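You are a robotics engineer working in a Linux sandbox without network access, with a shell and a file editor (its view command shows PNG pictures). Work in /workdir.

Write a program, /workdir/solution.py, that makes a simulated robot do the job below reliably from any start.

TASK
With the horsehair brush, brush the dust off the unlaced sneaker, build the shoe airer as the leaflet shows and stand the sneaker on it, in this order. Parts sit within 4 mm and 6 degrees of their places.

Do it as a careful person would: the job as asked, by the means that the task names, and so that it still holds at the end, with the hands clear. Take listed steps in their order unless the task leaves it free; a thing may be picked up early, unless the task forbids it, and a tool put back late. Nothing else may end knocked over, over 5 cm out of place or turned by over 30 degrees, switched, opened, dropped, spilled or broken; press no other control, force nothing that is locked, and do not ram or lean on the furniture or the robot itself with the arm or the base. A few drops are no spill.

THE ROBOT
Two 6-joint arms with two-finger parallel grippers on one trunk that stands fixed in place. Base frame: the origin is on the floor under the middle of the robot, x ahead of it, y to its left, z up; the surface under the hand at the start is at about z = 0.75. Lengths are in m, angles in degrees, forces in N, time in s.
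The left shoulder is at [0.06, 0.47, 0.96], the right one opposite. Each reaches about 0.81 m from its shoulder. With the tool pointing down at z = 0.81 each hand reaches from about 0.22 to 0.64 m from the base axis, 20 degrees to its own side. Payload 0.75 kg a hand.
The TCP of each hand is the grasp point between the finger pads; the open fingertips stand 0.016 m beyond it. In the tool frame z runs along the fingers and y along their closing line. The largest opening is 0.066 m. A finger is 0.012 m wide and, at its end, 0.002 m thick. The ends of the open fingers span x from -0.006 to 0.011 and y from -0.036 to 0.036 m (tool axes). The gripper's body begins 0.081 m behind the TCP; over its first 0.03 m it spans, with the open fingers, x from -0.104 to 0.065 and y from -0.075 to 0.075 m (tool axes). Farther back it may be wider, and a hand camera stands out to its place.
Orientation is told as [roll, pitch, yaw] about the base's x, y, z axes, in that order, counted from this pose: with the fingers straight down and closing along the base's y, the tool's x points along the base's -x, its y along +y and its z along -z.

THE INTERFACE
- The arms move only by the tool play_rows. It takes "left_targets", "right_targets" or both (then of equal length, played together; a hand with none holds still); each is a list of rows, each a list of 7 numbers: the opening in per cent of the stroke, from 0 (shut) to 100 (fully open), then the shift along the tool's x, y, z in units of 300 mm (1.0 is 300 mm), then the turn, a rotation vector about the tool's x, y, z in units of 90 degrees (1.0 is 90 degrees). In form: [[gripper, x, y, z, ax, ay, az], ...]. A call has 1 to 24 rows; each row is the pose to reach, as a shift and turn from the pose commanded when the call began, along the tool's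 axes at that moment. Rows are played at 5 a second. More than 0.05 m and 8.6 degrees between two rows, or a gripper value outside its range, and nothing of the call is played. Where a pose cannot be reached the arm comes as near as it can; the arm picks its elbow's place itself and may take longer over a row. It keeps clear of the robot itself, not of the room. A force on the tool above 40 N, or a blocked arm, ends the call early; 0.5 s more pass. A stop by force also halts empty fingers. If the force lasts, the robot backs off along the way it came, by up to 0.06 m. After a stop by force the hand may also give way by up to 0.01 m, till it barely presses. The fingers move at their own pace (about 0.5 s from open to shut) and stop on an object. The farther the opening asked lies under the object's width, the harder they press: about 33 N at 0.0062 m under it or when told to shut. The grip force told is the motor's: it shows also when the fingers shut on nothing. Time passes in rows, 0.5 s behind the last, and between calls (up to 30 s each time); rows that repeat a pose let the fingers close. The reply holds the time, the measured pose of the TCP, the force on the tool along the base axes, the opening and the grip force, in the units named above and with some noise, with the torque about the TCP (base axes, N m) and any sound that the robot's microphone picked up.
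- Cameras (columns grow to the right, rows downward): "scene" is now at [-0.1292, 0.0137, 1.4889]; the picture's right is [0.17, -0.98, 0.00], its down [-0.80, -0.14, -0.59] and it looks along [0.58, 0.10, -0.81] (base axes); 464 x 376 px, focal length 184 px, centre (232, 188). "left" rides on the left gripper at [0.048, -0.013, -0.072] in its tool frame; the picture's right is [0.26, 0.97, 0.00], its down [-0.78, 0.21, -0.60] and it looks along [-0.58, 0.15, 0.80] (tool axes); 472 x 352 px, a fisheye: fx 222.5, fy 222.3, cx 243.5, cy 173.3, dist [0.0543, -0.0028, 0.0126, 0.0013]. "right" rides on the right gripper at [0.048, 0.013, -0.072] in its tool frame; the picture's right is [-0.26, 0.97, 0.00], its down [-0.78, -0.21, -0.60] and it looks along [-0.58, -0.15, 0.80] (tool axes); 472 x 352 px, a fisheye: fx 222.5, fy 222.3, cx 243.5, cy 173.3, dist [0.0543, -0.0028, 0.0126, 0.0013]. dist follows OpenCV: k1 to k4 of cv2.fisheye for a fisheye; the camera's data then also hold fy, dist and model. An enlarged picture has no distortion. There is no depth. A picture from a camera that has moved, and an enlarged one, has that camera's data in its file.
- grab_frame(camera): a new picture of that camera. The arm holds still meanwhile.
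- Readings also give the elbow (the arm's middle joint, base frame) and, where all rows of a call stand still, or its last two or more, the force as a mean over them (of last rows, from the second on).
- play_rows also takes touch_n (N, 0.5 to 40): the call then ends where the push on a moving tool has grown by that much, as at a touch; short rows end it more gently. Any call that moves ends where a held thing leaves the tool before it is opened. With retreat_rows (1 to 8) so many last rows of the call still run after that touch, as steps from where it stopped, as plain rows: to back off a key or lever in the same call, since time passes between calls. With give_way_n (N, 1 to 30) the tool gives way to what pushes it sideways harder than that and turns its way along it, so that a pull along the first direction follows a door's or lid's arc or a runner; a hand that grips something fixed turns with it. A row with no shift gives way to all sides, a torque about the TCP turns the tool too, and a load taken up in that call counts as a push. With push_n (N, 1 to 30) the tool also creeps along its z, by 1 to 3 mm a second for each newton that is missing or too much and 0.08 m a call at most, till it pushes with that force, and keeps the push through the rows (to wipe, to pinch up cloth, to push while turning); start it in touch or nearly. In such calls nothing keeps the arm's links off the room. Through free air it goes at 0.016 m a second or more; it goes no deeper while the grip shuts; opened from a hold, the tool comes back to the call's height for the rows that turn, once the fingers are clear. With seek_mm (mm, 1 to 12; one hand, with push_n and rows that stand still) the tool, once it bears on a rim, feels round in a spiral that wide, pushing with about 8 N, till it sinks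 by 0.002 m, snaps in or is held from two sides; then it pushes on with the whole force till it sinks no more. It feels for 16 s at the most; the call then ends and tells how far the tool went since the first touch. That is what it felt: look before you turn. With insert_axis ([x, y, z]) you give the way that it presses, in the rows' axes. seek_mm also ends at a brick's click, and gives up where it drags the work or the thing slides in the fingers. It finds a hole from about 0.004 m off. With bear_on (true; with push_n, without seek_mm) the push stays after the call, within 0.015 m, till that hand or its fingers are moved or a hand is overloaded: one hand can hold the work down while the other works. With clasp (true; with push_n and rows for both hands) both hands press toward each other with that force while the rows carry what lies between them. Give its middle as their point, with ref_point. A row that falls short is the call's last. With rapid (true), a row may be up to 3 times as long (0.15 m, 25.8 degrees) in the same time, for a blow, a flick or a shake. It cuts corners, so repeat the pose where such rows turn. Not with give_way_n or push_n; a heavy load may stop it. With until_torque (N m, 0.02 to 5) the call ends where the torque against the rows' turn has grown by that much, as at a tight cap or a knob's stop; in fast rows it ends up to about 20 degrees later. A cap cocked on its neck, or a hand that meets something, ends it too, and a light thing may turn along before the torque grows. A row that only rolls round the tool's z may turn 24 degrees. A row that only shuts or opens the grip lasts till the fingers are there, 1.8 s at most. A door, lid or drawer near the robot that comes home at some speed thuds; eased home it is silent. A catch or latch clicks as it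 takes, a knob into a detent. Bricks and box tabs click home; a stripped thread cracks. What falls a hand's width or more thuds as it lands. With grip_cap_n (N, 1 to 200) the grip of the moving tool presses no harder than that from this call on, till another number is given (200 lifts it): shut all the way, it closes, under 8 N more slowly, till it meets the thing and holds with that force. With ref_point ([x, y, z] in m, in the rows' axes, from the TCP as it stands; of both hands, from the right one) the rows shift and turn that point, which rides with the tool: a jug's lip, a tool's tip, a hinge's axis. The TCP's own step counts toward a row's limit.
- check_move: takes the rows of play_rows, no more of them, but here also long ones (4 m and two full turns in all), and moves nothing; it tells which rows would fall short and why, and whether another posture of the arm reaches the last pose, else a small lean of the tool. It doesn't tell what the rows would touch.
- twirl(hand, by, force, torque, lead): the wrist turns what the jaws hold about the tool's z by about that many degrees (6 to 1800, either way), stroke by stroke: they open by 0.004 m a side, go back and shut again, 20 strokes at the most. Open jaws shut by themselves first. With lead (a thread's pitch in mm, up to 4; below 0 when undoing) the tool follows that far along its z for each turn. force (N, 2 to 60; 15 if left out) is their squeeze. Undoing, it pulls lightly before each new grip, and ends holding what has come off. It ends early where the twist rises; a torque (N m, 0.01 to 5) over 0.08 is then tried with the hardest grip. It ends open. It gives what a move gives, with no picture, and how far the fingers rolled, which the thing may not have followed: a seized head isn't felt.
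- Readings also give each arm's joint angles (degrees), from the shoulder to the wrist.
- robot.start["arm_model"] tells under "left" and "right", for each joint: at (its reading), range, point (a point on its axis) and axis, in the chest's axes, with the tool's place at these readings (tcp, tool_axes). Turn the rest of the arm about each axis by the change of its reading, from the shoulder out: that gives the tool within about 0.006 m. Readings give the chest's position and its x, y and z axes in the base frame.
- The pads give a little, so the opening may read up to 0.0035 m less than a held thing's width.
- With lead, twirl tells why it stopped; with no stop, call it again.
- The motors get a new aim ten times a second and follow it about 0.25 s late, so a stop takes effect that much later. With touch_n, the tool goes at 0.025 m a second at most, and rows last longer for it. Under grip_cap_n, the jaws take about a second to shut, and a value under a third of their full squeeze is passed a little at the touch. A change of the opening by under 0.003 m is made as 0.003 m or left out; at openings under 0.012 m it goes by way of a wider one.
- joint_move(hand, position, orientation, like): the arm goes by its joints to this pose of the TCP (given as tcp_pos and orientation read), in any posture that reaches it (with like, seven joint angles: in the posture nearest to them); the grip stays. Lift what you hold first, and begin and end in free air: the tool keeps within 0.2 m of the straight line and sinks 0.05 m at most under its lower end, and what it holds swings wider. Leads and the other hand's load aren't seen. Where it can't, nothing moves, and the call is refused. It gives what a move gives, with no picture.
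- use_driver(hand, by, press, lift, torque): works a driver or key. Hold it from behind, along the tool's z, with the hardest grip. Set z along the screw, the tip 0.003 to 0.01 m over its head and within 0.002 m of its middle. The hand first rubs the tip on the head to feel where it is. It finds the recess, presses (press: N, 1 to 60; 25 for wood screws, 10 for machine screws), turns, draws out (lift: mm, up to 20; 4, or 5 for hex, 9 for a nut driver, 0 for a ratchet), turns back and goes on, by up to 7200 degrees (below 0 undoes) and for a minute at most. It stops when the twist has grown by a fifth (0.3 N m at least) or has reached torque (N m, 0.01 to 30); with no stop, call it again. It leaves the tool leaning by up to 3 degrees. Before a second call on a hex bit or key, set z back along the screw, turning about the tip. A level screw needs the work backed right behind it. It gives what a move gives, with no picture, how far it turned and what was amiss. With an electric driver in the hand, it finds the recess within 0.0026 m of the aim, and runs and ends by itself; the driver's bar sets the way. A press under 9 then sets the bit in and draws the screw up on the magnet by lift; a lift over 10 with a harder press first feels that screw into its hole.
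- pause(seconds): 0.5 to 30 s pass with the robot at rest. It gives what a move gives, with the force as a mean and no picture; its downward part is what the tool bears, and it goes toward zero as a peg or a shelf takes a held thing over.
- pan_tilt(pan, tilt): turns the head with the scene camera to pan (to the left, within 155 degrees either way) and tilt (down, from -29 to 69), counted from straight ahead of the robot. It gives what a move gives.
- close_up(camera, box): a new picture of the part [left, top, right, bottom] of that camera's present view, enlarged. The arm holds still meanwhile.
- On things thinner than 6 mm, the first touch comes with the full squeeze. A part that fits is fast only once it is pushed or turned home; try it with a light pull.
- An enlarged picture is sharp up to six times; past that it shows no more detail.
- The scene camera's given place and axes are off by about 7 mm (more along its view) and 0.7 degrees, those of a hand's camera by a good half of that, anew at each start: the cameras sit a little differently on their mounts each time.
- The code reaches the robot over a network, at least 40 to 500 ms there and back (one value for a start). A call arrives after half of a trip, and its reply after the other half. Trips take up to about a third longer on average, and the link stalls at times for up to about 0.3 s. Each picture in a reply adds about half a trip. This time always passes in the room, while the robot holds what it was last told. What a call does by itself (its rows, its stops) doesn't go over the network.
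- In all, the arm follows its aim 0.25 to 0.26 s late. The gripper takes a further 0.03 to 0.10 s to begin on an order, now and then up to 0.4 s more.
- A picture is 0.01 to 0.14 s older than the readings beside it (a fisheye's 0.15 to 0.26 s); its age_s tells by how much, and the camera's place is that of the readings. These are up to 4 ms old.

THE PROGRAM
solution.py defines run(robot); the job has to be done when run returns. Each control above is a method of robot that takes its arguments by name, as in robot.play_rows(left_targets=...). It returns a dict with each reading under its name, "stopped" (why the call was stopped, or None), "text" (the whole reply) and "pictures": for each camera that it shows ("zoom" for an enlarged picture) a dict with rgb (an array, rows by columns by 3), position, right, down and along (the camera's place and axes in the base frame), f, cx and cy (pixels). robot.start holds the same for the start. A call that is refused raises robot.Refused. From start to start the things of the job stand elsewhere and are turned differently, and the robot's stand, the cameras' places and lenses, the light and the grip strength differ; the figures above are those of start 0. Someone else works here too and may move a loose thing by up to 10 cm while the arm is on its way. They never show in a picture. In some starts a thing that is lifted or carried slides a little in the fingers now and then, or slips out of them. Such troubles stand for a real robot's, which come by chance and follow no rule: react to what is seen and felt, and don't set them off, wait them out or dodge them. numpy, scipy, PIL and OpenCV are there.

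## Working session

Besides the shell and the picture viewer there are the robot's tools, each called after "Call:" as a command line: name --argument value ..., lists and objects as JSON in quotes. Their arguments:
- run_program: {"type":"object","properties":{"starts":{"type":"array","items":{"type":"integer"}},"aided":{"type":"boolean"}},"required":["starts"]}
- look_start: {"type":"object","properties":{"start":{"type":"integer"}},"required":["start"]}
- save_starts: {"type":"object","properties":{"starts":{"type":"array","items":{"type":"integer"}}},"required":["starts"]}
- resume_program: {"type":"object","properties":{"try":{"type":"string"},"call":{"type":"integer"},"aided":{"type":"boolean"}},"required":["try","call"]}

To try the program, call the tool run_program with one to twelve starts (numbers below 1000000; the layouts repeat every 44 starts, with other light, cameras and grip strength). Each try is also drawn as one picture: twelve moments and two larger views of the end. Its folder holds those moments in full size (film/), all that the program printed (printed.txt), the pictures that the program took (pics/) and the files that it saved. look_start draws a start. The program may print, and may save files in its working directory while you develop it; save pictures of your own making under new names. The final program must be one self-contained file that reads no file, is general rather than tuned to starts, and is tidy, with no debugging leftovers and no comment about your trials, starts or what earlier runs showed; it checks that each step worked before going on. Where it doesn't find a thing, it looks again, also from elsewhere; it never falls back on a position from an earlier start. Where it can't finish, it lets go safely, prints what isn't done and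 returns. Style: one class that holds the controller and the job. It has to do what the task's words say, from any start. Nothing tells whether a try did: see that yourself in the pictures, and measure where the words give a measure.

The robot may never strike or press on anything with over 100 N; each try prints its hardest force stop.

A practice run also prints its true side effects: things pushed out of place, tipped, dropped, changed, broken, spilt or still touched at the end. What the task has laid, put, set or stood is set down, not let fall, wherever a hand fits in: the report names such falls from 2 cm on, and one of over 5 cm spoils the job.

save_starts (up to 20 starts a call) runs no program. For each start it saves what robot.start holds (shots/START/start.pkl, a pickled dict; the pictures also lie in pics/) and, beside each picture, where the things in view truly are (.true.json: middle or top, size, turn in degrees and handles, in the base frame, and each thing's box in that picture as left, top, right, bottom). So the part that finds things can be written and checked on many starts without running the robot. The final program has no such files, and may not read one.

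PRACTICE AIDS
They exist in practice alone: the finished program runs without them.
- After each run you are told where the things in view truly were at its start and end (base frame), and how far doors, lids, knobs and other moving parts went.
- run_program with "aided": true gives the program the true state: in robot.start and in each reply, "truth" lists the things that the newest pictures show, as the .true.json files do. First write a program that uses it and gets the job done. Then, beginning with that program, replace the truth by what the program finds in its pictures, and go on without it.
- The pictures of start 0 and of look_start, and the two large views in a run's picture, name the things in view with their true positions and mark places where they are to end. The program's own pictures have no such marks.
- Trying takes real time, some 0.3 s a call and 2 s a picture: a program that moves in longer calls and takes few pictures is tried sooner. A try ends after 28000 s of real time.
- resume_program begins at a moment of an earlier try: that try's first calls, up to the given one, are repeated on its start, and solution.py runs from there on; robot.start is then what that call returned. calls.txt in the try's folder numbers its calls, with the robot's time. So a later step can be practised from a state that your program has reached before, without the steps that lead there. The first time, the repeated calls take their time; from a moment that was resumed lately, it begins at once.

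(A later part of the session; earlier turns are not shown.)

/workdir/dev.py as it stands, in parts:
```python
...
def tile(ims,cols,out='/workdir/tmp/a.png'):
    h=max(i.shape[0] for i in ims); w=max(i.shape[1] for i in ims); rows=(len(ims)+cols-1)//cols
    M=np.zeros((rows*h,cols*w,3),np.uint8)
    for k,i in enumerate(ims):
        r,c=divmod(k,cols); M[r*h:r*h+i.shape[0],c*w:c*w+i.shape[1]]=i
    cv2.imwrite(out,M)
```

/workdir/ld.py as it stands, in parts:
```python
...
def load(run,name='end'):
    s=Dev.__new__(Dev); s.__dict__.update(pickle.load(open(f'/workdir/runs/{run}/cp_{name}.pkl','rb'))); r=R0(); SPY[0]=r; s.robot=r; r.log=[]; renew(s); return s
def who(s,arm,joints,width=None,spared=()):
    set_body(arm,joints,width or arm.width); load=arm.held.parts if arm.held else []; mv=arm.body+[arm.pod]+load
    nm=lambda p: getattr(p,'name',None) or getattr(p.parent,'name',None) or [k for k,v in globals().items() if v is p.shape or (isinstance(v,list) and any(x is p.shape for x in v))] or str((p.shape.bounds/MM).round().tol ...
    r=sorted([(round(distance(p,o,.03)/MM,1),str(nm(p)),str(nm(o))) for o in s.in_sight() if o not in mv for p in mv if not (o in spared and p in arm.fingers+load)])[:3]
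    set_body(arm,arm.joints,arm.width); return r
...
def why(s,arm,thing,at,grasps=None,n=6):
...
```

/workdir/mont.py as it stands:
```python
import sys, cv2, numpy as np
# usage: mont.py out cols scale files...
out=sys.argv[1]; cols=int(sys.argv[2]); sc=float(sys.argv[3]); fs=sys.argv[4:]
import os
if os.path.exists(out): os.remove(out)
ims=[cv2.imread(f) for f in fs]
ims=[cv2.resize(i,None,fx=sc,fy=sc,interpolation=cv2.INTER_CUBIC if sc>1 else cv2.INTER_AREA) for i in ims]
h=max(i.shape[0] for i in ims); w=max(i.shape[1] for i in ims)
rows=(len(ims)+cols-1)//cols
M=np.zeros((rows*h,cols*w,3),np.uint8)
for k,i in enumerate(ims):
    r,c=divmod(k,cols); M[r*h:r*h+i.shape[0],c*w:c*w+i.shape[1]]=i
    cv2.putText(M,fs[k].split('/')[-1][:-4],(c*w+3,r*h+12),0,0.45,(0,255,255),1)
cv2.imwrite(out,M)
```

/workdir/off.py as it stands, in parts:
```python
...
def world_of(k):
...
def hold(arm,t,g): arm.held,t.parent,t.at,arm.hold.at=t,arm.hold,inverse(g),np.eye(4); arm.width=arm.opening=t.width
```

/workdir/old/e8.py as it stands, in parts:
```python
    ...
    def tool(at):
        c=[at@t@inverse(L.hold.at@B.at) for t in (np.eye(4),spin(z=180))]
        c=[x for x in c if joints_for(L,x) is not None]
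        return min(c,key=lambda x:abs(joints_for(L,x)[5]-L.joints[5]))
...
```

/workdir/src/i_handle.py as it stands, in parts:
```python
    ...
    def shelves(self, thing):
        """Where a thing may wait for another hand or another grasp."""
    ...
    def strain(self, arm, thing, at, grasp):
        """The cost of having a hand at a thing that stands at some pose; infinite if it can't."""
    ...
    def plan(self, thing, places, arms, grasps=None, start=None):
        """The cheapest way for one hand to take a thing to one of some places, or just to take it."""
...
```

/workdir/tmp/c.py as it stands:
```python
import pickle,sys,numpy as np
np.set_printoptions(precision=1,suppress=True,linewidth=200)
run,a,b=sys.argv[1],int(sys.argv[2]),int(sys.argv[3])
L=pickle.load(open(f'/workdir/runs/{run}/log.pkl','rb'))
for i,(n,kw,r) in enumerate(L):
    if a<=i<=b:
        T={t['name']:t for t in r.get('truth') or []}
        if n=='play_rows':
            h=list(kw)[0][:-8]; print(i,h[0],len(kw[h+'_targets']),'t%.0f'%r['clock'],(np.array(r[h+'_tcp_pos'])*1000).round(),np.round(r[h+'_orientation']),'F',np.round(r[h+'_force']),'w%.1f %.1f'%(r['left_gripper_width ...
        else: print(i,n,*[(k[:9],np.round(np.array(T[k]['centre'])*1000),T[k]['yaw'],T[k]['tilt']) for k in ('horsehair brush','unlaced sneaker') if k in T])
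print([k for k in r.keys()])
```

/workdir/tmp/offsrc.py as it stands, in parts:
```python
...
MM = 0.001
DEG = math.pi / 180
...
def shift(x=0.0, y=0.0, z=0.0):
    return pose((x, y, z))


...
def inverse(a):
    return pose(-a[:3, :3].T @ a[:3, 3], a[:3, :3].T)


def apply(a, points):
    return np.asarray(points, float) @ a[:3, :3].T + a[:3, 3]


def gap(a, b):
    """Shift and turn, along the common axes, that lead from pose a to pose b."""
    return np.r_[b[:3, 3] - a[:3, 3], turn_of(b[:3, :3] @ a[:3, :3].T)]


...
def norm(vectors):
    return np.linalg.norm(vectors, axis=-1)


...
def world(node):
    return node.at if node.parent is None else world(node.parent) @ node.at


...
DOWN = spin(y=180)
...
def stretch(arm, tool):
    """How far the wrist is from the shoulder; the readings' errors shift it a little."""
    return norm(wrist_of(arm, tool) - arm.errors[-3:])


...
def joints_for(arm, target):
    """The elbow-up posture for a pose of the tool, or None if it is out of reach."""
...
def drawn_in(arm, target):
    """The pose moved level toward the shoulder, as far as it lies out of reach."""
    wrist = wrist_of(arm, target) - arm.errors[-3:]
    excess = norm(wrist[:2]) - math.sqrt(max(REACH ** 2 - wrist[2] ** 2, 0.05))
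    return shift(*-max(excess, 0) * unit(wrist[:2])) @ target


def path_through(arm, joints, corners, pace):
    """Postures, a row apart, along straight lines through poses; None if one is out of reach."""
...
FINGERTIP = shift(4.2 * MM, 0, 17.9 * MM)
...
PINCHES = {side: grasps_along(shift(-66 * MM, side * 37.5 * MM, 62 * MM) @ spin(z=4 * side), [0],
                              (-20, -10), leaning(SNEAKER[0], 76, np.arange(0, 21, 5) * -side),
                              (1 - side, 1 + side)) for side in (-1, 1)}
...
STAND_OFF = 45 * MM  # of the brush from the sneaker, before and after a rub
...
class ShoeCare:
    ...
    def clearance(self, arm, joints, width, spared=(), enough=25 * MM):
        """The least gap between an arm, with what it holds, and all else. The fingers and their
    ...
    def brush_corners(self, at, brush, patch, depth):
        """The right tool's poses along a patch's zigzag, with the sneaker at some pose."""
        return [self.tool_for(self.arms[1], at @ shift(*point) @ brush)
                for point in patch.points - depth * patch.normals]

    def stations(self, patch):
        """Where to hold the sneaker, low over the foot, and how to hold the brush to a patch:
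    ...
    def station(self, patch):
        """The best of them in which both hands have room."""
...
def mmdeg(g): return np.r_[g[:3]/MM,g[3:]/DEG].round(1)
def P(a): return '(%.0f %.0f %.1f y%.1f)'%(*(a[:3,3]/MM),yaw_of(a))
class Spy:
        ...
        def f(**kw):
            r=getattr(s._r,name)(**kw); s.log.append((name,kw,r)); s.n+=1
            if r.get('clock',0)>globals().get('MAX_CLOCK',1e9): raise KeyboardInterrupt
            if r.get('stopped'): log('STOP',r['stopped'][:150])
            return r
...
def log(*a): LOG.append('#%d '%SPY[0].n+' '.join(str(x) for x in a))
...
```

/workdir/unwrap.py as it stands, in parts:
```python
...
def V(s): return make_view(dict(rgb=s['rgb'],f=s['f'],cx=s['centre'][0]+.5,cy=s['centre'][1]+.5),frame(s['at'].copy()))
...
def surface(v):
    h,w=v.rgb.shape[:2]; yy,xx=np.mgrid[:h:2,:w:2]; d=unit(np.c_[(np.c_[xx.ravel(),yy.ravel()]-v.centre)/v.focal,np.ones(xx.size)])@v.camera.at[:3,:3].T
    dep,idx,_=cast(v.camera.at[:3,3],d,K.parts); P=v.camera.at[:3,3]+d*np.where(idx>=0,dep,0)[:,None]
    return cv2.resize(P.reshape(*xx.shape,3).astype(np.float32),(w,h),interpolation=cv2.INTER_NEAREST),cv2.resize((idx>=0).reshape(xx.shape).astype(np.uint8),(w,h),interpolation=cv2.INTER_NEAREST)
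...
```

View /workdir/tmp/a.png

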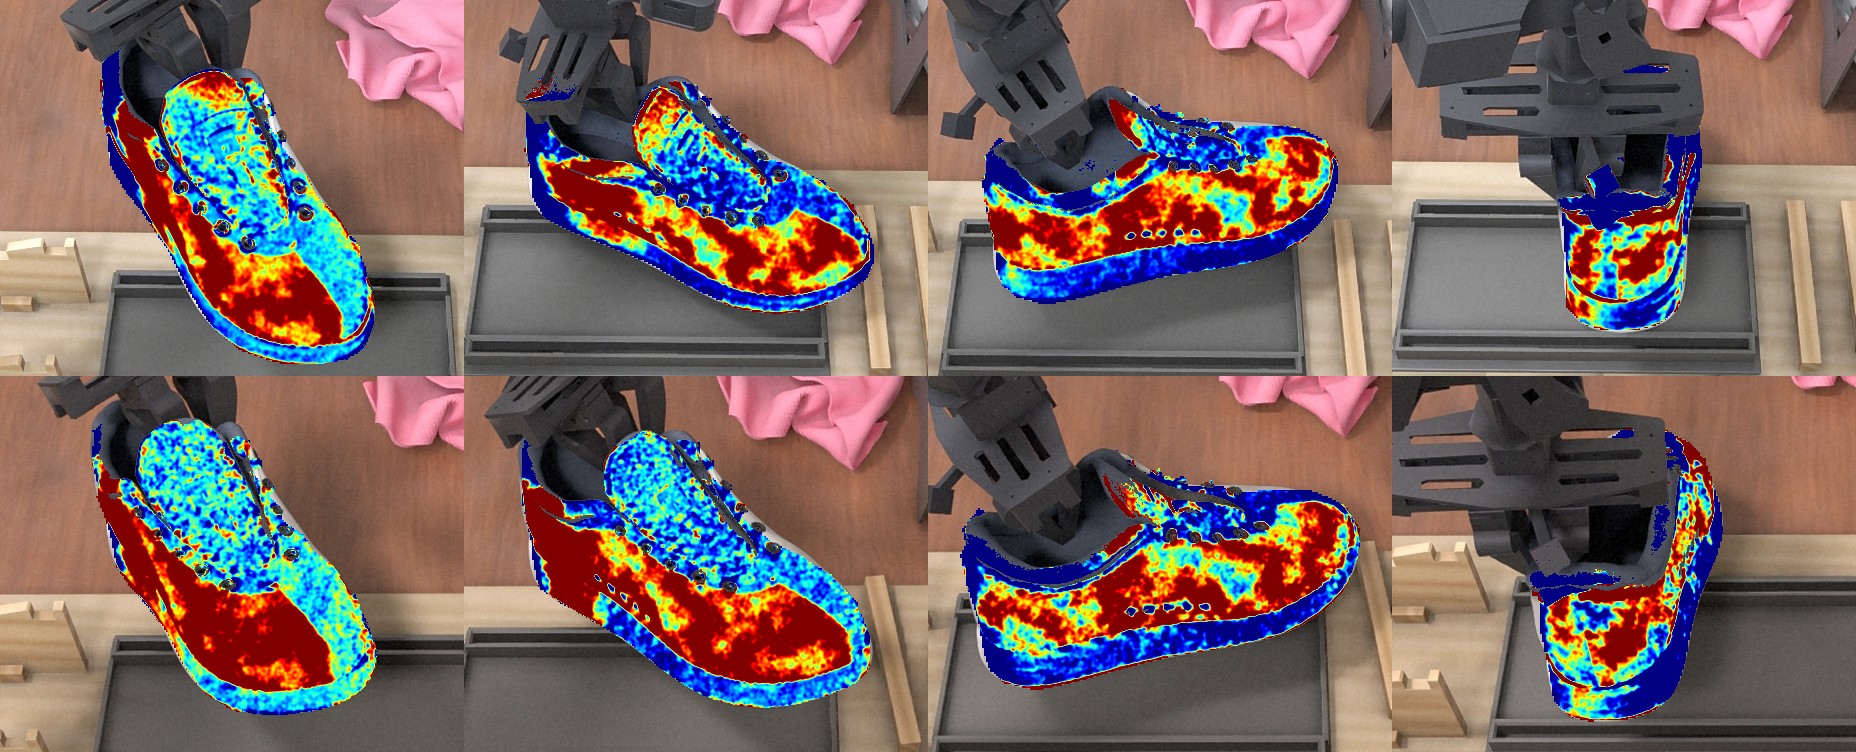

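```bash
cd /workdir && cat > tmp/br.py <<'E'
from unwrap import *
ims=[]
for run in sys.argv[1:]:
    PH=pickle.load(open(f'/workdir/runs/{run}/ph.pkl','rb')); D={p['tag'][:2]:p for p in PH if p['tag'][2]==-1}
    for t in (('before',0),('after',3)):
        v=V(D[t]); P,m=surface(v); g=np.log(cv2.GaussianBlur(v.rgb,(0,0),1.3)+2); d=g[...,2]-g[...,0]; d-=np.median(d[m>0])
        im=cv2.applyColorMap(np.clip(128+d*2500,0,255).astype(np.uint8),cv2.COLORMAP_JET); im[m==0]=v.rgb[m==0][:,::-1]
        ims.append(cv2.resize(im[30:,60:420],None,fx=1.3,fy=1.3))
    ims.append(cv2.resize(np.clip((v.rgb[30:,60:420,::-1]-v.rgb[m>0].mean()*.6)*2,0,255).astype(np.uint8),None,fx=1.3,fy=1.3))
tile(ims,3)
E
./py tmp/br.py 027_start138 027_start136
```

```text
(no output)
```

View /workdir/tmp/a.png

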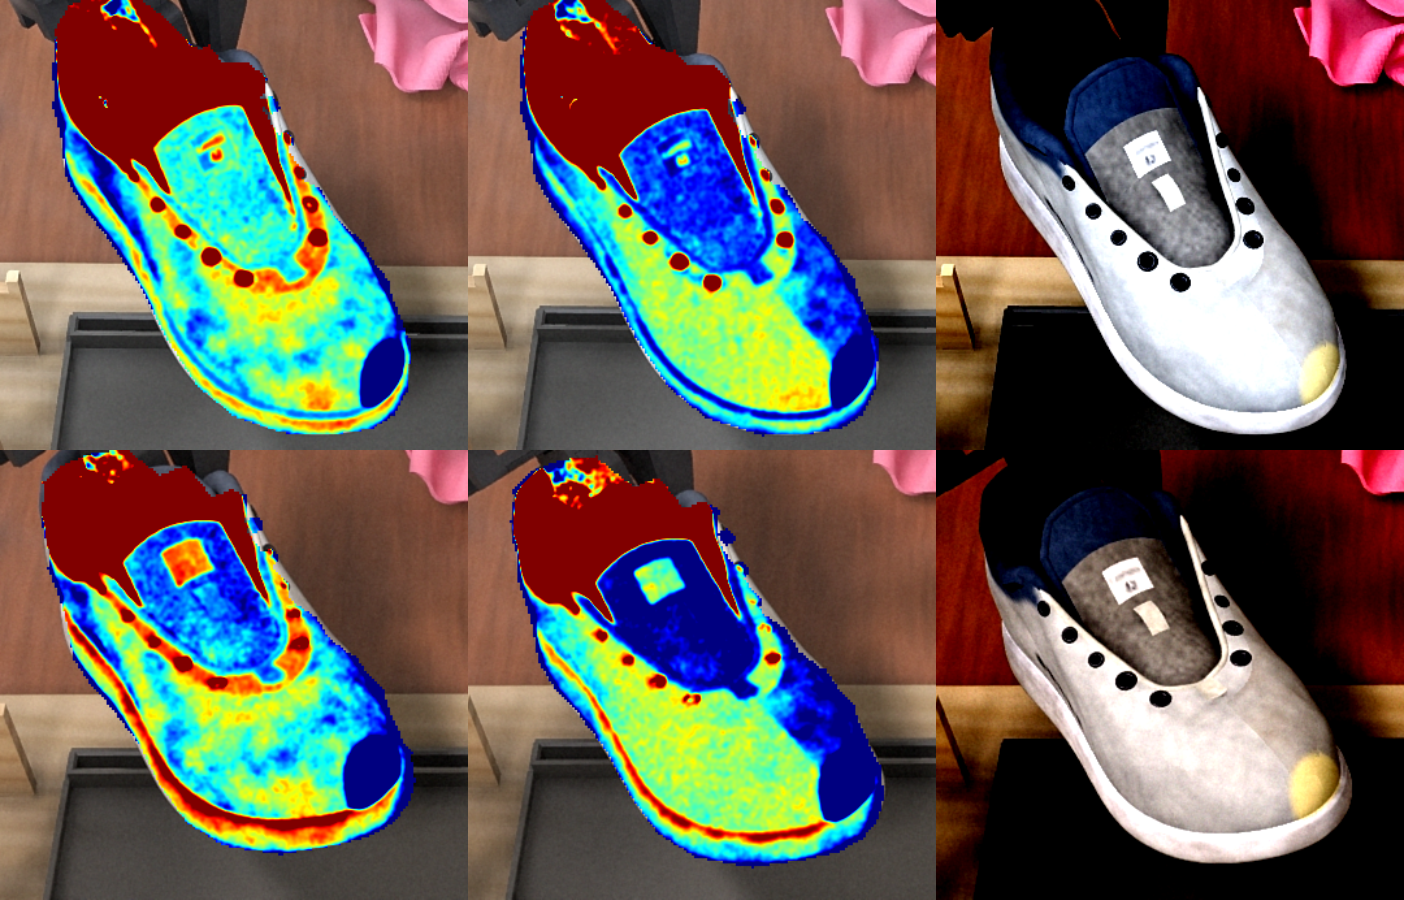

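```bash
cd /workdir && for r in 138 136; do G='m sneaker OK' W=400 ./ev 027_start$r 53 232 | sed -E 's/.*OK ([0-9/]+) (s[0-9.]+).*t([0-9]+)\) err\(([^)]*)\).*\] \[(.*)\].*/\4 h\5;/' | awk '{printf "%.0f,%.0f,%.0f(p%s) ",$1,$2,$3,$8}'; echo; done
cat > tmp/d1.py <<'E'
from ld import *
for run in ('027_start138','027_start136'):
    s=load(run,'t1'); L,R=s.arms; K=s.sneaker
    print(run,'hold',mmdeg(gap(np.eye(4),L.hold.at)),'dusty',len(s.dusty))
    grasps=PINCHES[-1]; sh=s.shelves(K); print(len(sh))
    for x in sh[::3]:
        g=inverse(L.hold.at@K.at); t=world(x)@x.entry[-1]@g
        print(P(world(x)),'next %.1f'%s.plan(K,[],[L],grasps,world(x)).cost,'put %.1f'%s.strain(L,K,world(x)@x.entry[-1],g),'stretch %.0f'%(stretch(L,t)/MM), joints_for(L,t) is not None and who(s,L,joints_for(L,t),K.gape,[s.table,s.board]+K.parts)[0])
E
./py tmp/d1.py
```

```text
-0,-1,1(p0.1) -3,0,1(p0) -3,-0,3(p-0.2) -2,-1,3(p0.7) -0,-2,3(p-0.6) -0,-2,2(p0.3) -0,-2,3(p0.3) -2,-1,4(p0.2) -1,-0,1(p0.4) -1,-0,0(p0) -1,-1,0(p0.5) -2,-1,1(p-0.3) -2,-1,2(p-0.2) -2,-0,1(p0.2) -2,-0,2(p0.7) -1,-1,2(p0) -2,-1,1(p0) -2,-1,2(p0.1) -1,-2,2(p-0.1) -2,-1,2(p0.4) -2,-1,2(p0.3) -2,-1,3(p-0.4) -3,-0,3(p3.3) -3,-1,2(p4.9) -3,-1,2(p0.3) -2,-1,2(p0.2) -2,-1,2(p-0.4) -3,-1,4(p-0.2) -2,-0,3(p-0.1) -2,-1,2(p0.1) -4,-1,4(p0.5) -5,-1,4(p-0.3) -5,-0,5(p0.2) -2,-2,6(p-0.2) -3,-0,3(p0.7) -2,-0,3(p-0.5) -2,0,1(p0.7) 
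7,1,-6(p-0.1) -4,-1,-0(p-2.1) -2,-0,1(p1.2) -1,-1,1(p0) -0,-0,-1(p1.7) 1,-1,-2(p0.1) -0,-1,-1(p0) -0,-1,-1(p0.3) -0,-0,-1(p-0.6) -0,-0,-1(p0) -0,-1,-0(p0) -2,-1,0(p-0.5) -1,-0,-0(p0.1) -1,-0,-0(p3.8) -1,-1,-2(p0) 1,-1,-2(p0) 0,-1,-1(p0.2) -0,-1,-0(p0.2) -1,-0,0(p-0.5) -1,0,0(p0.2) -1,0,1(p0) -2,-1,-0(p0.7) -1,-1,0(p2.6) -2,-0,1(p2.9) -2,-1,1(p0.1) -2,-1,1(p-0.1) -2,-1,0(p0) -4,-1,4(p-0.6) -4,-1,4(p-0.2) -4,-1,4(p0.3) -4,-2,3(p0.5) 1,-1,-1(p1.3) -2,-1,1(p-1.3) -3,-1,3(p0.7) -3,-1,3(p0.8) 4,-1,-2(p0.1) 4,-1,-3(p-0.9) 5,-0,-3(p0.1) 
027_start138 hold [-3.4  1.4 -5.1  5.  11.4  2.3] dusty 8
24
(497 173 750.0 y-90.1) next 2.9 put inf stretch 470 (30.0, "['CAMERA_POD']", "['FINGERS']")
(497 213 750.0 y89.9) next inf put inf stretch 605 False
(527 173 750.0 y-105.1) next 2.8 put inf stretch 543 (30.0, "['CAMERA_POD']", "['FINGERS']")
(527 173 750.0 y74.9) next inf put inf stretch 618 False
(527 213 750.0 y-105.1) next 2.8 put inf stretch 534 (30.0, "['CAMERA_POD']", "['FINGERS']")
(527 213 750.0 y74.9) next inf put inf stretch 589 (30.0, "['CAMERA_POD']", "['FINGERS']")
(528 253 750.0 y-105.1) next 2.7 put inf stretch 529 (30.0, "['CAMERA_POD']", "['FINGERS']")
(528 253 750.0 y74.9) next 4.2 put inf stretch 561 (30.0, "['CAMERA_POD']", "['FINGERS']")
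027_start136 hold [-1.9  1.3 -6.   7.1 11.6  1.5] dusty 8
24
(499 220 750.0 y-90.3) next 2.9 put inf stretch 448 (30.0, "['CAMERA_POD']", "['FINGERS']")
(499 260 750.0 y89.7) next 3.9 put inf stretch 573 (30.0, "['CAMERA_POD']", "['FINGERS']")
(529 220 750.0 y-105.3) next 2.8 put inf stretch 521 (30.0, "['CAMERA_POD']", "['FINGERS']")
(529 220 750.0 y74.7) next inf put inf stretch 585 (30.0, "['CAMERA_POD']", "['FINGERS']")
(529 260 750.0 y-105.3) next 2.7 put inf stretch 516 (30.0, "['CAMERA_POD']", "['FINGERS']")
(529 260 750.0 y74.7) next 3.7 put inf stretch 558 (30.0, "['CAMERA_POD']", "['FINGERS']")
(530 300 750.0 y-105.3) next 2.7 put inf stretch 514 (30.0, "['CAMERA_POD']", "['FINGERS']")
(530 300 750.0 y74.7) next 2.8 put inf stretch 532 (30.0, "['CAMERA_POD']", "['FINGERS']")
```

```bash
cd /workdir && G=. W=220 ./ev 027_start136 294 320 | grep -v 'off place' | cut -c1-200;  ./py tmp/c.py 027_start136 312 320; python3 mont.py tmp/a.png 3 0.55 runs/027_start136/m0315* runs/027_start136/m0317* runs/027_start136/m0320* runs/027_start142/m0049* runs/027_start142/m0051*
```

```text
#294 m sneaker OK 208/317 s0.60 (570 213 750.0 y58.3) TRUE(257 131 814 y58 t0) err(3.6 -0.6 -1.5) sneaker[0.1 0 0 0 0 0] 0.2s
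#294 PICK sneaker left cost 13.8 grasp [-76 37 79 31 1 -173] lean 0 t=890
#297 m sneaker OK 186/263 s0.65 (570 213 750.0 y58.3) TRUE(257 131 814 y58 t0) err(3.7 -0.5 -1.5) tool[0 -0.1 -0.1 0 0 0] sneaker[0.1 0.1 0 0.1 -0.1 0.1] 0.2s
#299 m sneaker OK 142/180 s0.68 (571 213 750.0 y58.4) TRUE(257 131 814 y58 t0) err(4.0 -0.2 -1.5) tool[0 -0.1 -0.1 0 0 0] sneaker[0.4 0.3 0 0 -0.1 0.1] 0.3s
#302 picked w=7.4
#302 PUT sneaker left (190 220 -6.0 y90.1)
#304 m sneaker OK 175/257 s0.52 (511 298 792.1 y84.3) TRUE(192 213 859 y84 t5) err(5.4 1.6 -4.7) tool[-1.2 1.1 -0.3 0 0 -0.1] [-0.6 0 0.2 -6.1 -0.3 3.4] 0.3s
#306 m sneaker OK 188/297 s0.48 (501 298 765.6 y88.8) TRUE(187 214 832 y89 t1) err(5.5 1.8 -3.9) tool[-0.2 -0.5 0.7 0 0 0] [1.1 0 -0.3 -0.1 -0.6 0.7] 0.4s
#308 m sneaker OK 175/283 s0.50 (500 299 747.8 y89.8) TRUE(185 215 814 y90 t0) err(5.7 1.7 -3.7) tool[-0.3 -0.3 0.5 0 0 0] [-0.2 -0.1 0.3 -0.3 0 -0.1] 0.3s
#312 m sneaker OK 217/367 s0.49 (498 299 750.0 y89.8) TRUE(186 215 814 y90 t0) err(3.0 0.8 -1.5) sneaker[-1.8 -1.6 0 0 0 0.1] 0.3s
#312 RELEASED sneaker off [-1.6 1.8 0 0 0 0.1] misplaced [1.7 2.1 0] TRUE(186 215 814 y90 t0) err(3.0 0.8 -1.5) t=927
#312 PICK sneaker left cost 2.7 grasp [-76 -37 79 -31 1 173] lean 0 t=927
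#314 m sneaker OK 207/341 s0.49 (498 298 750.0 y89.8) TRUE(186 215 814 y90 t0) err(2.9 0.8 -1.5) tool[0.7 -0.5 1 0.1 0.1 0] sneaker[-0.2 -0.2 0 -0.1 0 0] 0.2s
#316 m sneaker OK 210/342 s0.52 (497 298 750.0 y89.7) TRUE(186 215 814 y90 t0) err(2.9 0.7 -1.5) tool[-0.1 0.2 0 0 0 0] sneaker[0 -0.1 0 0 0.1 -0.1] 0.4s
#319 picked w=7.0
#320 m sneaker BAD 87/338 s0.28 (494 300 770.5 y89.5) TRUE(178 212 843 y95 t10) err(7.9 4.4 -10.0) tool[0 0 0 0 0 0] [0 0 0 0 0 0] 0.4s
#320 m sneaker OK 192/328 s0.48 (474 293 783.6 y94.5) TRUE(178 212 843 y95 t10) err(-0.6 -1.2 1.9) tool[0.2 -0.5 0.2 0 0 0] [0.1 0.1 -4.4 11.7 -1 -1.1] 0.6s
#320 TROUBLE ('the brush does not reach a part of the sneaker') station<clean<brush_sneaker t=943
#320 CHECKPOINT t3
#320 CHECKPOINT end
312 close_up ('horsehair', array([ 290., -227.,  912.]), -1.0, 10) ('unlaced s', array([501., 300., 814.]), 90.0, 0)
313 l 23 t933 [541. 221. 895.] [  2.  20. -98.] F [ 3. -1.  3.] w34.3 39.0  g0
314 close_up ('horsehair', array([ 290., -227.,  912.]), -1.0, 10) ('unlaced s', array([501., 300., 814.]), 90.0, 0)
315 l 5 t936 [539. 228. 854.] [ -1.  20. -99.] F [-2.  3.  1.] w34.3 39.0  g0
316 close_up ('horsehair', array([ 290., -227.,  912.]), -1.0, 10) ('unlaced s', array([501., 300., 814.]), 90.0, 0)
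317 l 8 t940 [538. 228. 820.] [ -0.  21. -99.] F [ 3. -2.  2.] w34.3 39.0  g0
318 l 2 t941 [538. 228. 818.] [  0.  21. -99.] F [-1.  0.  4.] w7.0 39.0  g31
319 l 5 t943 [535. 229. 840.] [ -1.  21. -99.] F [ 2. -1. -7.] w7.0 39.0  g31
320 close_up ('horsehair', array([ 290., -227.,  912.]), -1.0, 10) ('unlaced s', array([493., 297., 843.]), 95.0, 10)
['stopped', 'text', '5.99 times; it has an f, cx and cy of its own', 'truth', 'pictures'][ WARN:0@0.055] global loadsave.cpp:275 findDecoder imread_('runs/027_start136/m0315*'): can't open/read file: check file path/integrity
[ WARN:0@0.058] global loadsave.cpp:275 findDecoder imread_('runs/027_start136/m0317*'): can't open/read file: check file path/integrity
Traceback (most recent call last):
  File "/workdir/mont.py", line 7, in <module>
    ims=[cv2.resize(i,None,fx=sc,fy=sc,interpolation=cv2.INTER_CUBIC if sc>1 else cv2.INTER_AREA) for i in ims]
         ~~~~~~~~~~^^^^^^^^^^^^^^^^^^^^^^^^^^^^^^^^^^^^^^^^^^^^^^^^^^^^^^^^^^^^^^^^^^^^^^^^^^^^^^
cv2.error: OpenCV(4.12.0) /io/opencv/modules/imgproc/src/resize.cpp:4208: error: (-215:Assertion failed) !ssize.empty() in function 'resize'
```

View /workdir/tmp/a.png

```text
The path /workdir/tmp/a.png does not exist. Please provide a valid path.
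```

```bash
cd /workdir && python3 mont.py tmp/a.png 3 0.65 runs/027_start136/m0314* runs/027_start136/m0316* runs/027_start136/m0320* runs/027_start142/m0049* runs/027_start142/m0051*
```

```text
(no output)
```

View /workdir/tmp/a.png

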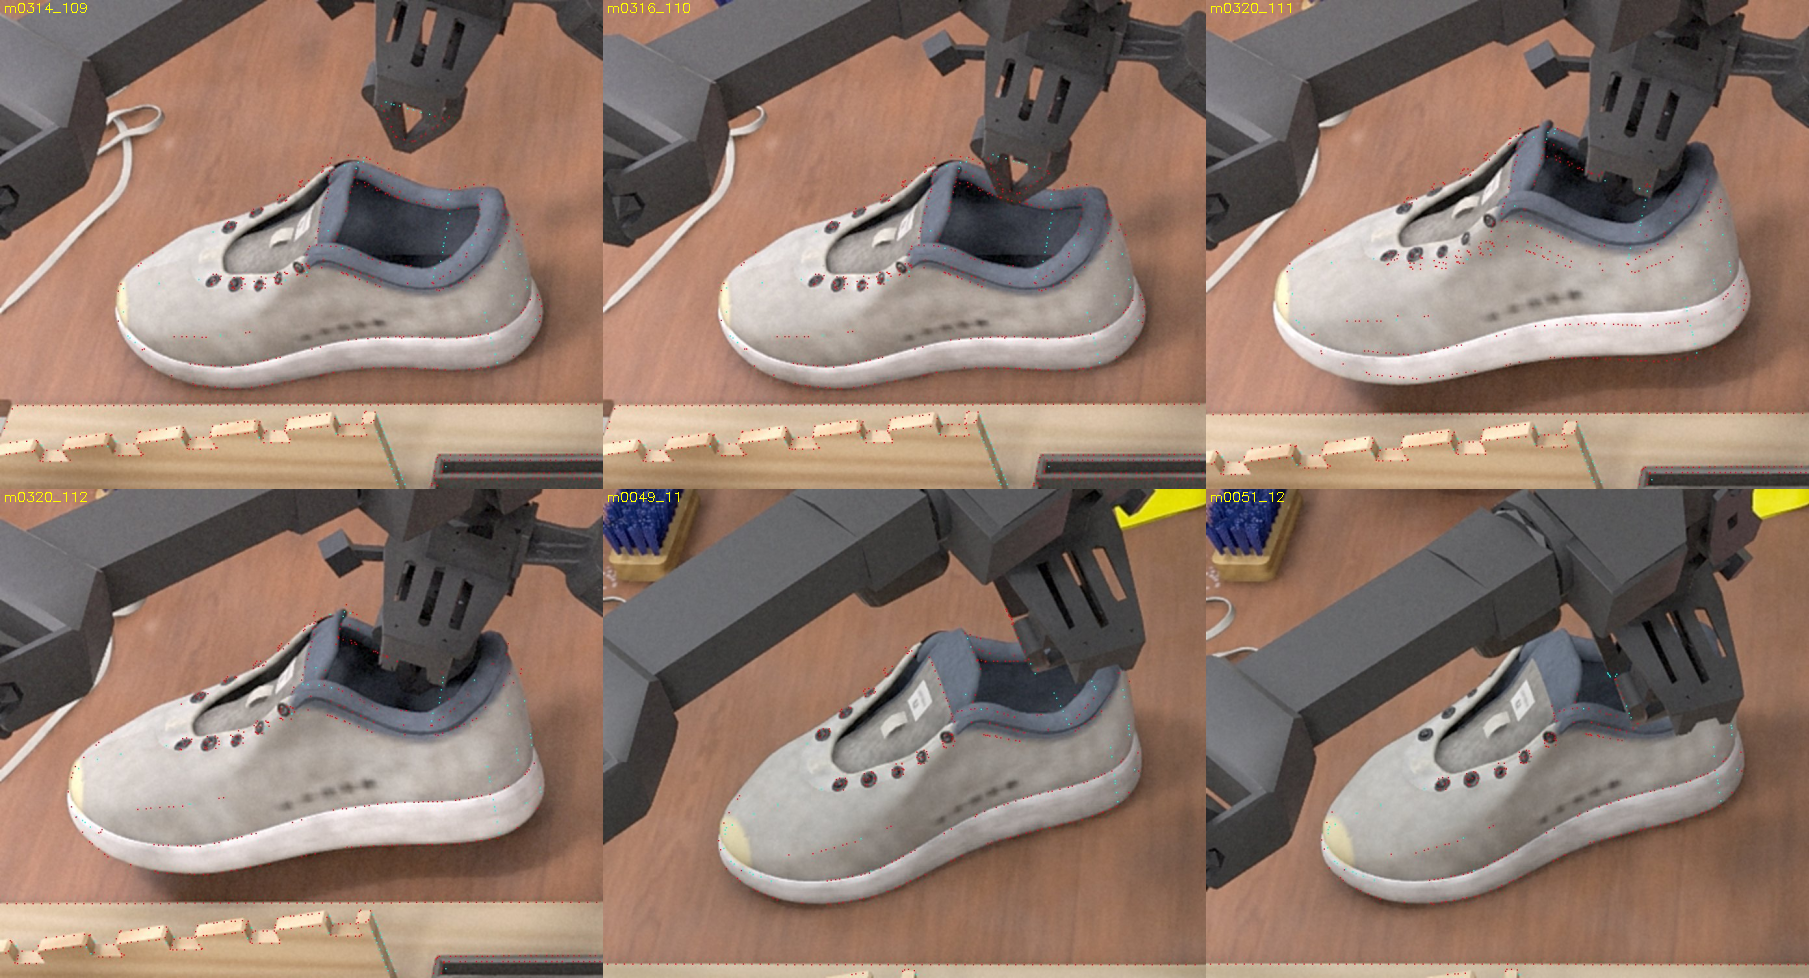

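```bash
cd /workdir && cat > tmp/d2.py <<'E'
from ld import *
for run,cp in (('027_start138','t1'),('027_start136','t1'),('027_start147','t2'),('027_start138','t2'),('027_start136','t3'),('027_start147','t1')):
    s=load(run,cp); L,R=s.arms; K=s.sneaker
    tip=inverse(L.hold.at@K.at)@FINGERTIP; nom=inverse(K.at)@FINGERTIP
    print(run,cp,'tip in sneaker',(tip[:3,3]/MM).round(),'nom',(nom[:3,3]/MM).round(),'turn',(gap(nom,tip)[3:]/DEG).round(1),'closing axis',(tip[:3,1]).round(2),'w %.1f'%(L.width/MM))
for run,cp in (('027_start138','t2'),('027_start136','t3')):
    s=load(run,cp); L,R=s.arms
    print('brush hold',mmdeg(gap(np.eye(4),R.hold.at)),mmdeg(gap(DOWN,inverse(s.brush.at))))
    for p in s.patches[8:]:
        try: at,b=s.station(p); print(s.patches.index(p),P(at),end='; ')
        except RuntimeError: print(s.patches.index(p),'FAIL',len(list(s.stations(p)))//8,end='; ')
    print()
E
./py tmp/d2.py
```

```text
027_start138 t1 tip in sneaker [-63.  38.  58.] nom [-66.  38.  64.] turn [  4.7 -11.1   3.9] closing axis [-0.14  0.99  0.06] w 8.9
027_start136 t1 tip in sneaker [-61.  39.  58.] nom [-66.  38.  64.] turn [  7.  -11.2   3.9] closing axis [-0.15  0.98  0.1 ] w 7.0
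027_start147 t2 tip in sneaker [-67.  39.  63.] nom [-66.  38.  64.] turn [ 7.3 -0.8  4.5] closing axis [-0.15  0.98  0.13] w 7.8
027_start138 t2 tip in sneaker [-60. -39.  59.] nom [-66. -38.  64.] turn [-9.6 -0.3 -4.6] closing axis [-0.15 -0.97  0.16] w 7.9
027_start136 t3 tip in sneaker [-65. -42.  61.] nom [-66. -38.  64.] turn [-10.7  -0.5  -5. ] closing axis [-0.16 -0.97  0.18] w 7.0
027_start147 t1 tip in sneaker [-61. -38.  69.] nom [-66. -38.  64.] turn [-10.2   0.1  -4.5] closing axis [-0.15 -0.97  0.18] w 8.7
brush hold [-0.3 -0.  -0.5  0.1 -0.8  0.1] [ 4.2  0.  38.9  0.   0.   0. ]
8 FAIL 117; 9 (267 63 855.0 y83.3); 10 (337 63 814.7 y175.9); 11 (267 63 869.3 y177.7); 12 (337 63 812.5 y-173.9); 13 (337 -7 800.0 y-131.2); 14 (337 63 820.0 y-172.1); 15 (337 63 829.9 y-143.5); 
brush hold [-0.8  0.  -0.3  0.   0.1  0. ] [  1.    0.   40.2   0.  -10.    0. ]
8 FAIL 143; 9 FAIL 102; 10 (338 111 814.7 y175.9); 11 (268 111 869.3 y117.7); 12 (338 111 812.5 y171.1); 13 (338 111 800.0 y-161.2); 14 (338 111 820.0 y-172.1); 15 (338 111 829.9 y-158.5); 
```

```bash
cd /workdir && cat > tmp/d3.py <<'E'
from ld import *
for k in range(20):
    s=world_of(k); L,R=s.arms; K=s.sneaker; f=world(s.board)[:3,3]
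    print(k,'foot',(f[:2]/MM).round(),'snk',P(world(K)),'rel',((world(K)[:2,3]-f[:2])/MM).round(),'brush',P(world(s.brush)),((world(s.brush)[:2,3]-f[:2])/MM).round(),'heel from shoulder %.0f'%(norm(apply(world(K),(-.066,0,0))[:2]-L.points[1][:2])/MM))
for k in (1,5,9,10,7):
    s=world_of(k); L,R=s.arms; K=s.sneaker; print(k); why(s,L,K,world(K),n=8)
E
./py tmp/d3.py | cut -c1-170
```

```text
0 foot [315.  85.] snk (512 236 750.0 y-89.0) rel [197. 151.] brush (508 -12 750.0 y-95.0) [193. -97.] heel from shoulder 481
1 foot [315.  85.] snk (572 218 750.0 y118.0) rel [257. 133.] brush (479 -39 750.0 y-91.0) [ 164. -124.] heel from shoulder 625
2 foot [365.  85.] snk (558 239 750.0 y-89.0) rel [193. 154.] brush (543 -2 750.0 y-105.0) [178. -87.] heel from shoulder 524
3 foot [315. -15.] snk (524 118 750.0 y-86.0) rel [209. 133.] brush (490 -107 750.0 y-72.0) [175. -92.] heel from shoulder 541
4 foot [315.  85.] snk (571 218 750.0 y58.0) rel [256. 133.] brush (496 -23 750.0 y-79.0) [ 181. -108.] heel from shoulder 567
5 foot [315. -15.] snk (544 123 750.0 y99.0) rel [229. 138.] brush (502 -135 750.0 y-80.0) [ 187. -120.] heel from shoulder 644
6 foot [315.  35.] snk (555 139 750.0 y-74.0) rel [240. 104.] brush (481 -94 750.0 y-87.0) [ 166. -129.] heel from shoulder 547
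7 foot [365. -15.] snk (596 215 750.0 y82.0) rel [231. 230.] brush (551 -112 750.0 y-97.0) [186. -97.] heel from shoulder 616
8 foot [315.  35.] snk (579 115 750.0 y0.0) rel [264.  80.] brush (496 -69 750.0 y-103.0) [ 181. -104.] heel from shoulder 575
9 foot [315.  35.] snk (538 137 750.0 y101.0) rel [223. 102.] brush (510 -96 750.0 y-81.0) [ 195. -131.] heel from shoulder 632
10 foot [315.  35.] snk (557 207 750.0 y111.0) rel [242. 172.] brush (476 -84 750.0 y-94.0) [ 161. -119.] heel from shoulder 613
11 foot [315. 185.] snk (511 273 750.0 y-89.0) rel [196.  88.] brush (485 55 750.0 y-88.0) [ 170. -130.] heel from shoulder 468
12 foot [315. 185.] snk (533 345 750.0 y97.0) rel [218. 160.] brush (505 120 750.0 y-106.0) [190. -65.] heel from shoulder 517
13 foot [315.  85.] snk (572 184 750.0 y-94.0) rel [257.  99.] brush (508 -29 750.0 y-104.0) [ 193. -114.] heel from shoulder 561
14 foot [365.  85.] snk (599 194 750.0 y-103.0) rel [234. 109.] brush (532 -24 750.0 y-97.0) [ 167. -109.] heel from shoulder 593
15 foot [315.  85.] snk (575 238 750.0 y-96.0) rel [260. 153.] brush (510 -28 750.0 y-91.0) [ 195. -113.] heel from shoulder 548
16 foot [365.  85.] snk (575 223 750.0 y-89.0) rel [210. 138.] brush (559 13 750.0 y-81.0) [194. -72.] heel from shoulder 545
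17 foot [415.  85.] snk (651 270 750.0 y89.0) rel [236. 185.] brush (587 -17 750.0 y-86.0) [ 172. -102.] heel from shoulder 647
18 foot [315.  85.] snk (551 297 750.0 y-77.0) rel [236. 212.] brush (495 -46 750.0 y84.0) [ 180. -131.] heel from shoulder 488
19 foot [415.  35.] snk (628 183 750.0 y-85.0) rel [213. 148.] brush (602 -83 750.0 y86.0) [ 187. -118.] heel from shoulder 604
1
left (np.float64(-340.4017450454729), [-65.0, 38.0, 81.0, 0.0, -10.0, 4.0], 'reach 640')
left (np.float64(-347.93906024733934), [-73.0, 37.0, 80.0, 15.0, 0.0, -175.0], 'reach 648')
left (np.float64(-373.26646411822617), [-68.0, 37.0, 82.0, 1.0, -20.0, 4.0], 'reach 673')
left (np.float64(-376.0787896680043), [-65.0, -38.0, 81.0, -0.0, -10.0, -4.0], 'reach 676')
left (np.float64(-380.43684912615475), [-76.0, 37.0, 79.0, 31.0, 1.0, -173.0], 'reach 680')
left (np.float64(-382.6209305494153), [-73.0, -37.0, 80.0, -15.0, 0.0, 175.0], 'reach 683')
left (np.float64(-404.8576604909936), [-68.0, -37.0, 82.0, -1.0, -20.0, -4.0], 'reach 705')
left (np.float64(-411.1577492701487), [-76.0, -37.0, 79.0, -31.0, 1.0, 173.0], 'reach 711')
5
left (np.float64(-351.10632404239095), [-65.0, 38.0, 81.0, 0.0, -10.0, 4.0], 'reach 651')
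left (np.float64(-357.9227544837016), [-73.0, 37.0, 80.0, 15.0, 0.0, -175.0], 'reach 658')
left (np.float64(-381.39969799351115), [-68.0, 37.0, 82.0, 1.0, -20.0, 4.0], 'reach 681')
left (np.float64(-387.9339863932744), [-76.0, 37.0, 79.0, 31.0, 1.0, -173.0], 'reach 688')
left (np.float64(-395.3560131452326), [-65.0, -38.0, 81.0, -0.0, -10.0, -4.0], 'reach 695')
left (np.float64(-401.05226619944636), [-73.0, -37.0, 80.0, -15.0, 0.0, 175.0], 'reach 701')
left (np.float64(-420.7847868868395), [-68.0, -37.0, 82.0, -1.0, -20.0, -4.0], 'reach 721')
left (np.float64(-426.32957029894305), [-76.0, -37.0, 79.0, -31.0, 1.0, 173.0], 'reach 726')
9
left (np.float64(-340.1252530152135), [-65.0, 38.0, 81.0, 0.0, -10.0, 4.0], 'reach 640')
left (np.float64(-347.0033498610933), [-73.0, 37.0, 80.0, 15.0, 0.0, -175.0], 'reach 647')
left (np.float64(-370.8243851712856), [-68.0, 37.0, 82.0, 1.0, -20.0, 4.0], 'reach 671')
left (np.float64(-377.4101561853892), [-76.0, 37.0, 79.0, 31.0, 1.0, -173.0], 'reach 677')
left (np.float64(-383.21817595097144), [-65.0, -38.0, 81.0, -0.0, -10.0, -4.0], 'reach 683')
left (np.float64(-388.9916762660243), [-73.0, -37.0, 80.0, -15.0, 0.0, 175.0], 'reach 689')
left (np.float64(-409.12890744490505), [-68.0, -37.0, 82.0, -1.0, -20.0, -4.0], 'reach 709')
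left (np.float64(-414.74142417724147), [-76.0, -37.0, 79.0, -31.0, 1.0, 173.0], 'reach 715')
10
left (np.float64(-324.5186865994033), [-65.0, 38.0, 81.0, 0.0, -10.0, 4.0], 'reach 625')
left (np.float64(-331.78907357036314), [-73.0, 37.0, 80.0, 15.0, 0.0, -175.0], 'reach 632')
left (np.float64(-356.12843464124467), [-68.0, 37.0, 82.0, 1.0, -20.0, 4.0], 'reach 656')
left (np.float64(-363.070667477207), [-76.0, 37.0, 79.0, 31.0, 1.0, -173.0], 'reach 663')
left (np.float64(-364.8337804622869), [-65.0, -38.0, 81.0, -0.0, -10.0, -4.0], 'reach 665')
left (np.float64(-371.0053770331734), [-73.0, -37.0, 80.0, -15.0, 0.0, 175.0], 'reach 671')
left (np.float64(-391.8703052609156), [-68.0, -37.0, 82.0, -1.0, -20.0, -4.0], 'reach 692')
left (np.float64(-397.84909866323784), [-76.0, -37.0, 79.0, -31.0, 1.0, 173.0], 'reach 698')
7
left (np.float64(-302.890924124276), [-65.0, 38.0, 81.0, 0.0, -10.0, 4.0], 'reach 603')
left (np.float64(-307.07317439163097), [-73.0, 37.0, 80.0, 15.0, 0.0, -175.0], 'reach 607')
left (np.float64(-322.01275577178194), [-68.0, 37.0, 82.0, 1.0, -20.0, 4.0], 'reach 622')
left (np.float64(-326.22890117916694), [-76.0, 37.0, 79.0, 31.0, 1.0, -173.0], 'reach 626')
left (np.float64(-365.6508729668371), [-65.0, -38.0, 81.0, -0.0, -10.0, -4.0], 'reach 666')
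left (np.float64(-368.43138300757875), [-73.0, -37.0, 80.0, -15.0, 0.0, 175.0], 'reach 668')
left (np.float64(-378.74356902429764), [-68.0, -37.0, 82.0, -1.0, -20.0, -4.0], 'reach 679')
left (np.float64(-381.663854214056), [-76.0, -37.0, 79.0, -31.0, 1.0, 173.0], 'reach 682')
```

```bash
cd /workdir && cat > tmp/d4.py <<'E'
from ld import *
s=load('027_start147','t1'); L,R=s.arms; K=s.sneaker
patch=[p for p in s.dusty if p.side==1][0]; at,brush=s.station(patch); print(P(at),P(world(K)))
there=s.brush_corners(world(K),brush,patch,.008); clear=shift(*(STAND_OFF+.008)*world(K)[:3,:3]@patch.axes[:,2])@there[0]
print(P(clear),clear[:3,2].round(2))
for h in (0,.02,.04,.06,.1):
    q=joints_for(R,shift(z=h)@clear); print(h,None if q is None else ((q/DEG).round(),who(s,R,q)[:2]))
print((R.joints/DEG).round(),(R.limits/DEG).round().tolist())
for lv in (0,.04,.08):
    c=[drawn_in(R,shift(z=max(max(R.tool.at[2,3],clear[2,3])+lv-e[2,3],0))@e) for e in (R.tool.at,clear)]
    p=path_through(R,R.joints,c,.035); print(lv,p and [round(s.clearance(R,q,R.width)/MM) for q in p])
E
./py tmp/d4.py
```

```text
(268 42 878.1 y32.7) (270 43 874.3 y32.4)
(50 26 978.9 y-40.0) [0.65 0.76 0.1 ]
0 (array([ 111.,   27.,  116., -115.,   77.,   65.]), [(np.float64(29.9), 'brush', 'sneaker'), (np.float64(29.9), 'brush', 'sneaker')])
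0.02 (array([ 111.,   24.,  116., -114.,   76.,   62.]), [(np.float64(23.6), 'brush', "['PALM']"), (np.float64(26.2), 'brush', "['PALM']")])
0.04 (array([ 111.,   22.,  115., -113.,   75.,   59.]), [(np.float64(20.7), 'brush', "['PALM']"), (np.float64(21.9), 'brush', "['PALM']")])
0.06 (array([ 111.,   19.,  115., -113.,   73.,   56.]), [(np.float64(17.9), 'brush', "['PALM']"), (np.float64(20.2), 'brush', "['PALM']")])
0.1 (array([ 111.,   14.,  113., -111.,   70.,   49.]), [(np.float64(14.0), 'brush', "['PALM']"), (np.float64(17.2), 'brush', "['PALM']")])
[ 47.   1. 117.   2.  61.  49.] [[-175.0, 175.0], [-104.0, 70.0], [2.0, 178.0], [-175.0, 175.0], [-105.0, 126.0], [-175.0, 175.0]]
0 [25, 25, 25, 20, 2, 10, -1, -23, -17, -13, -10, -23, -6, 10, 14, 12, 9, 12, 24, 25, 25, 25, 25, 25]
0.04 [25, 25, 25, 25, 25, 11, 7, 3, -14, -19, -6, -3, -13, 0, 7, 4, 0, -3, 3, 8, 10, 10, 10, 9, 21]
0.08 [25, 25, 25, 25, 25, 25, 25, 23, 13, 0, -11, -4, -8, -3, 0, -9, -19, -3, -2, -7, -12, -5, 0, 3, 1, 15]
```

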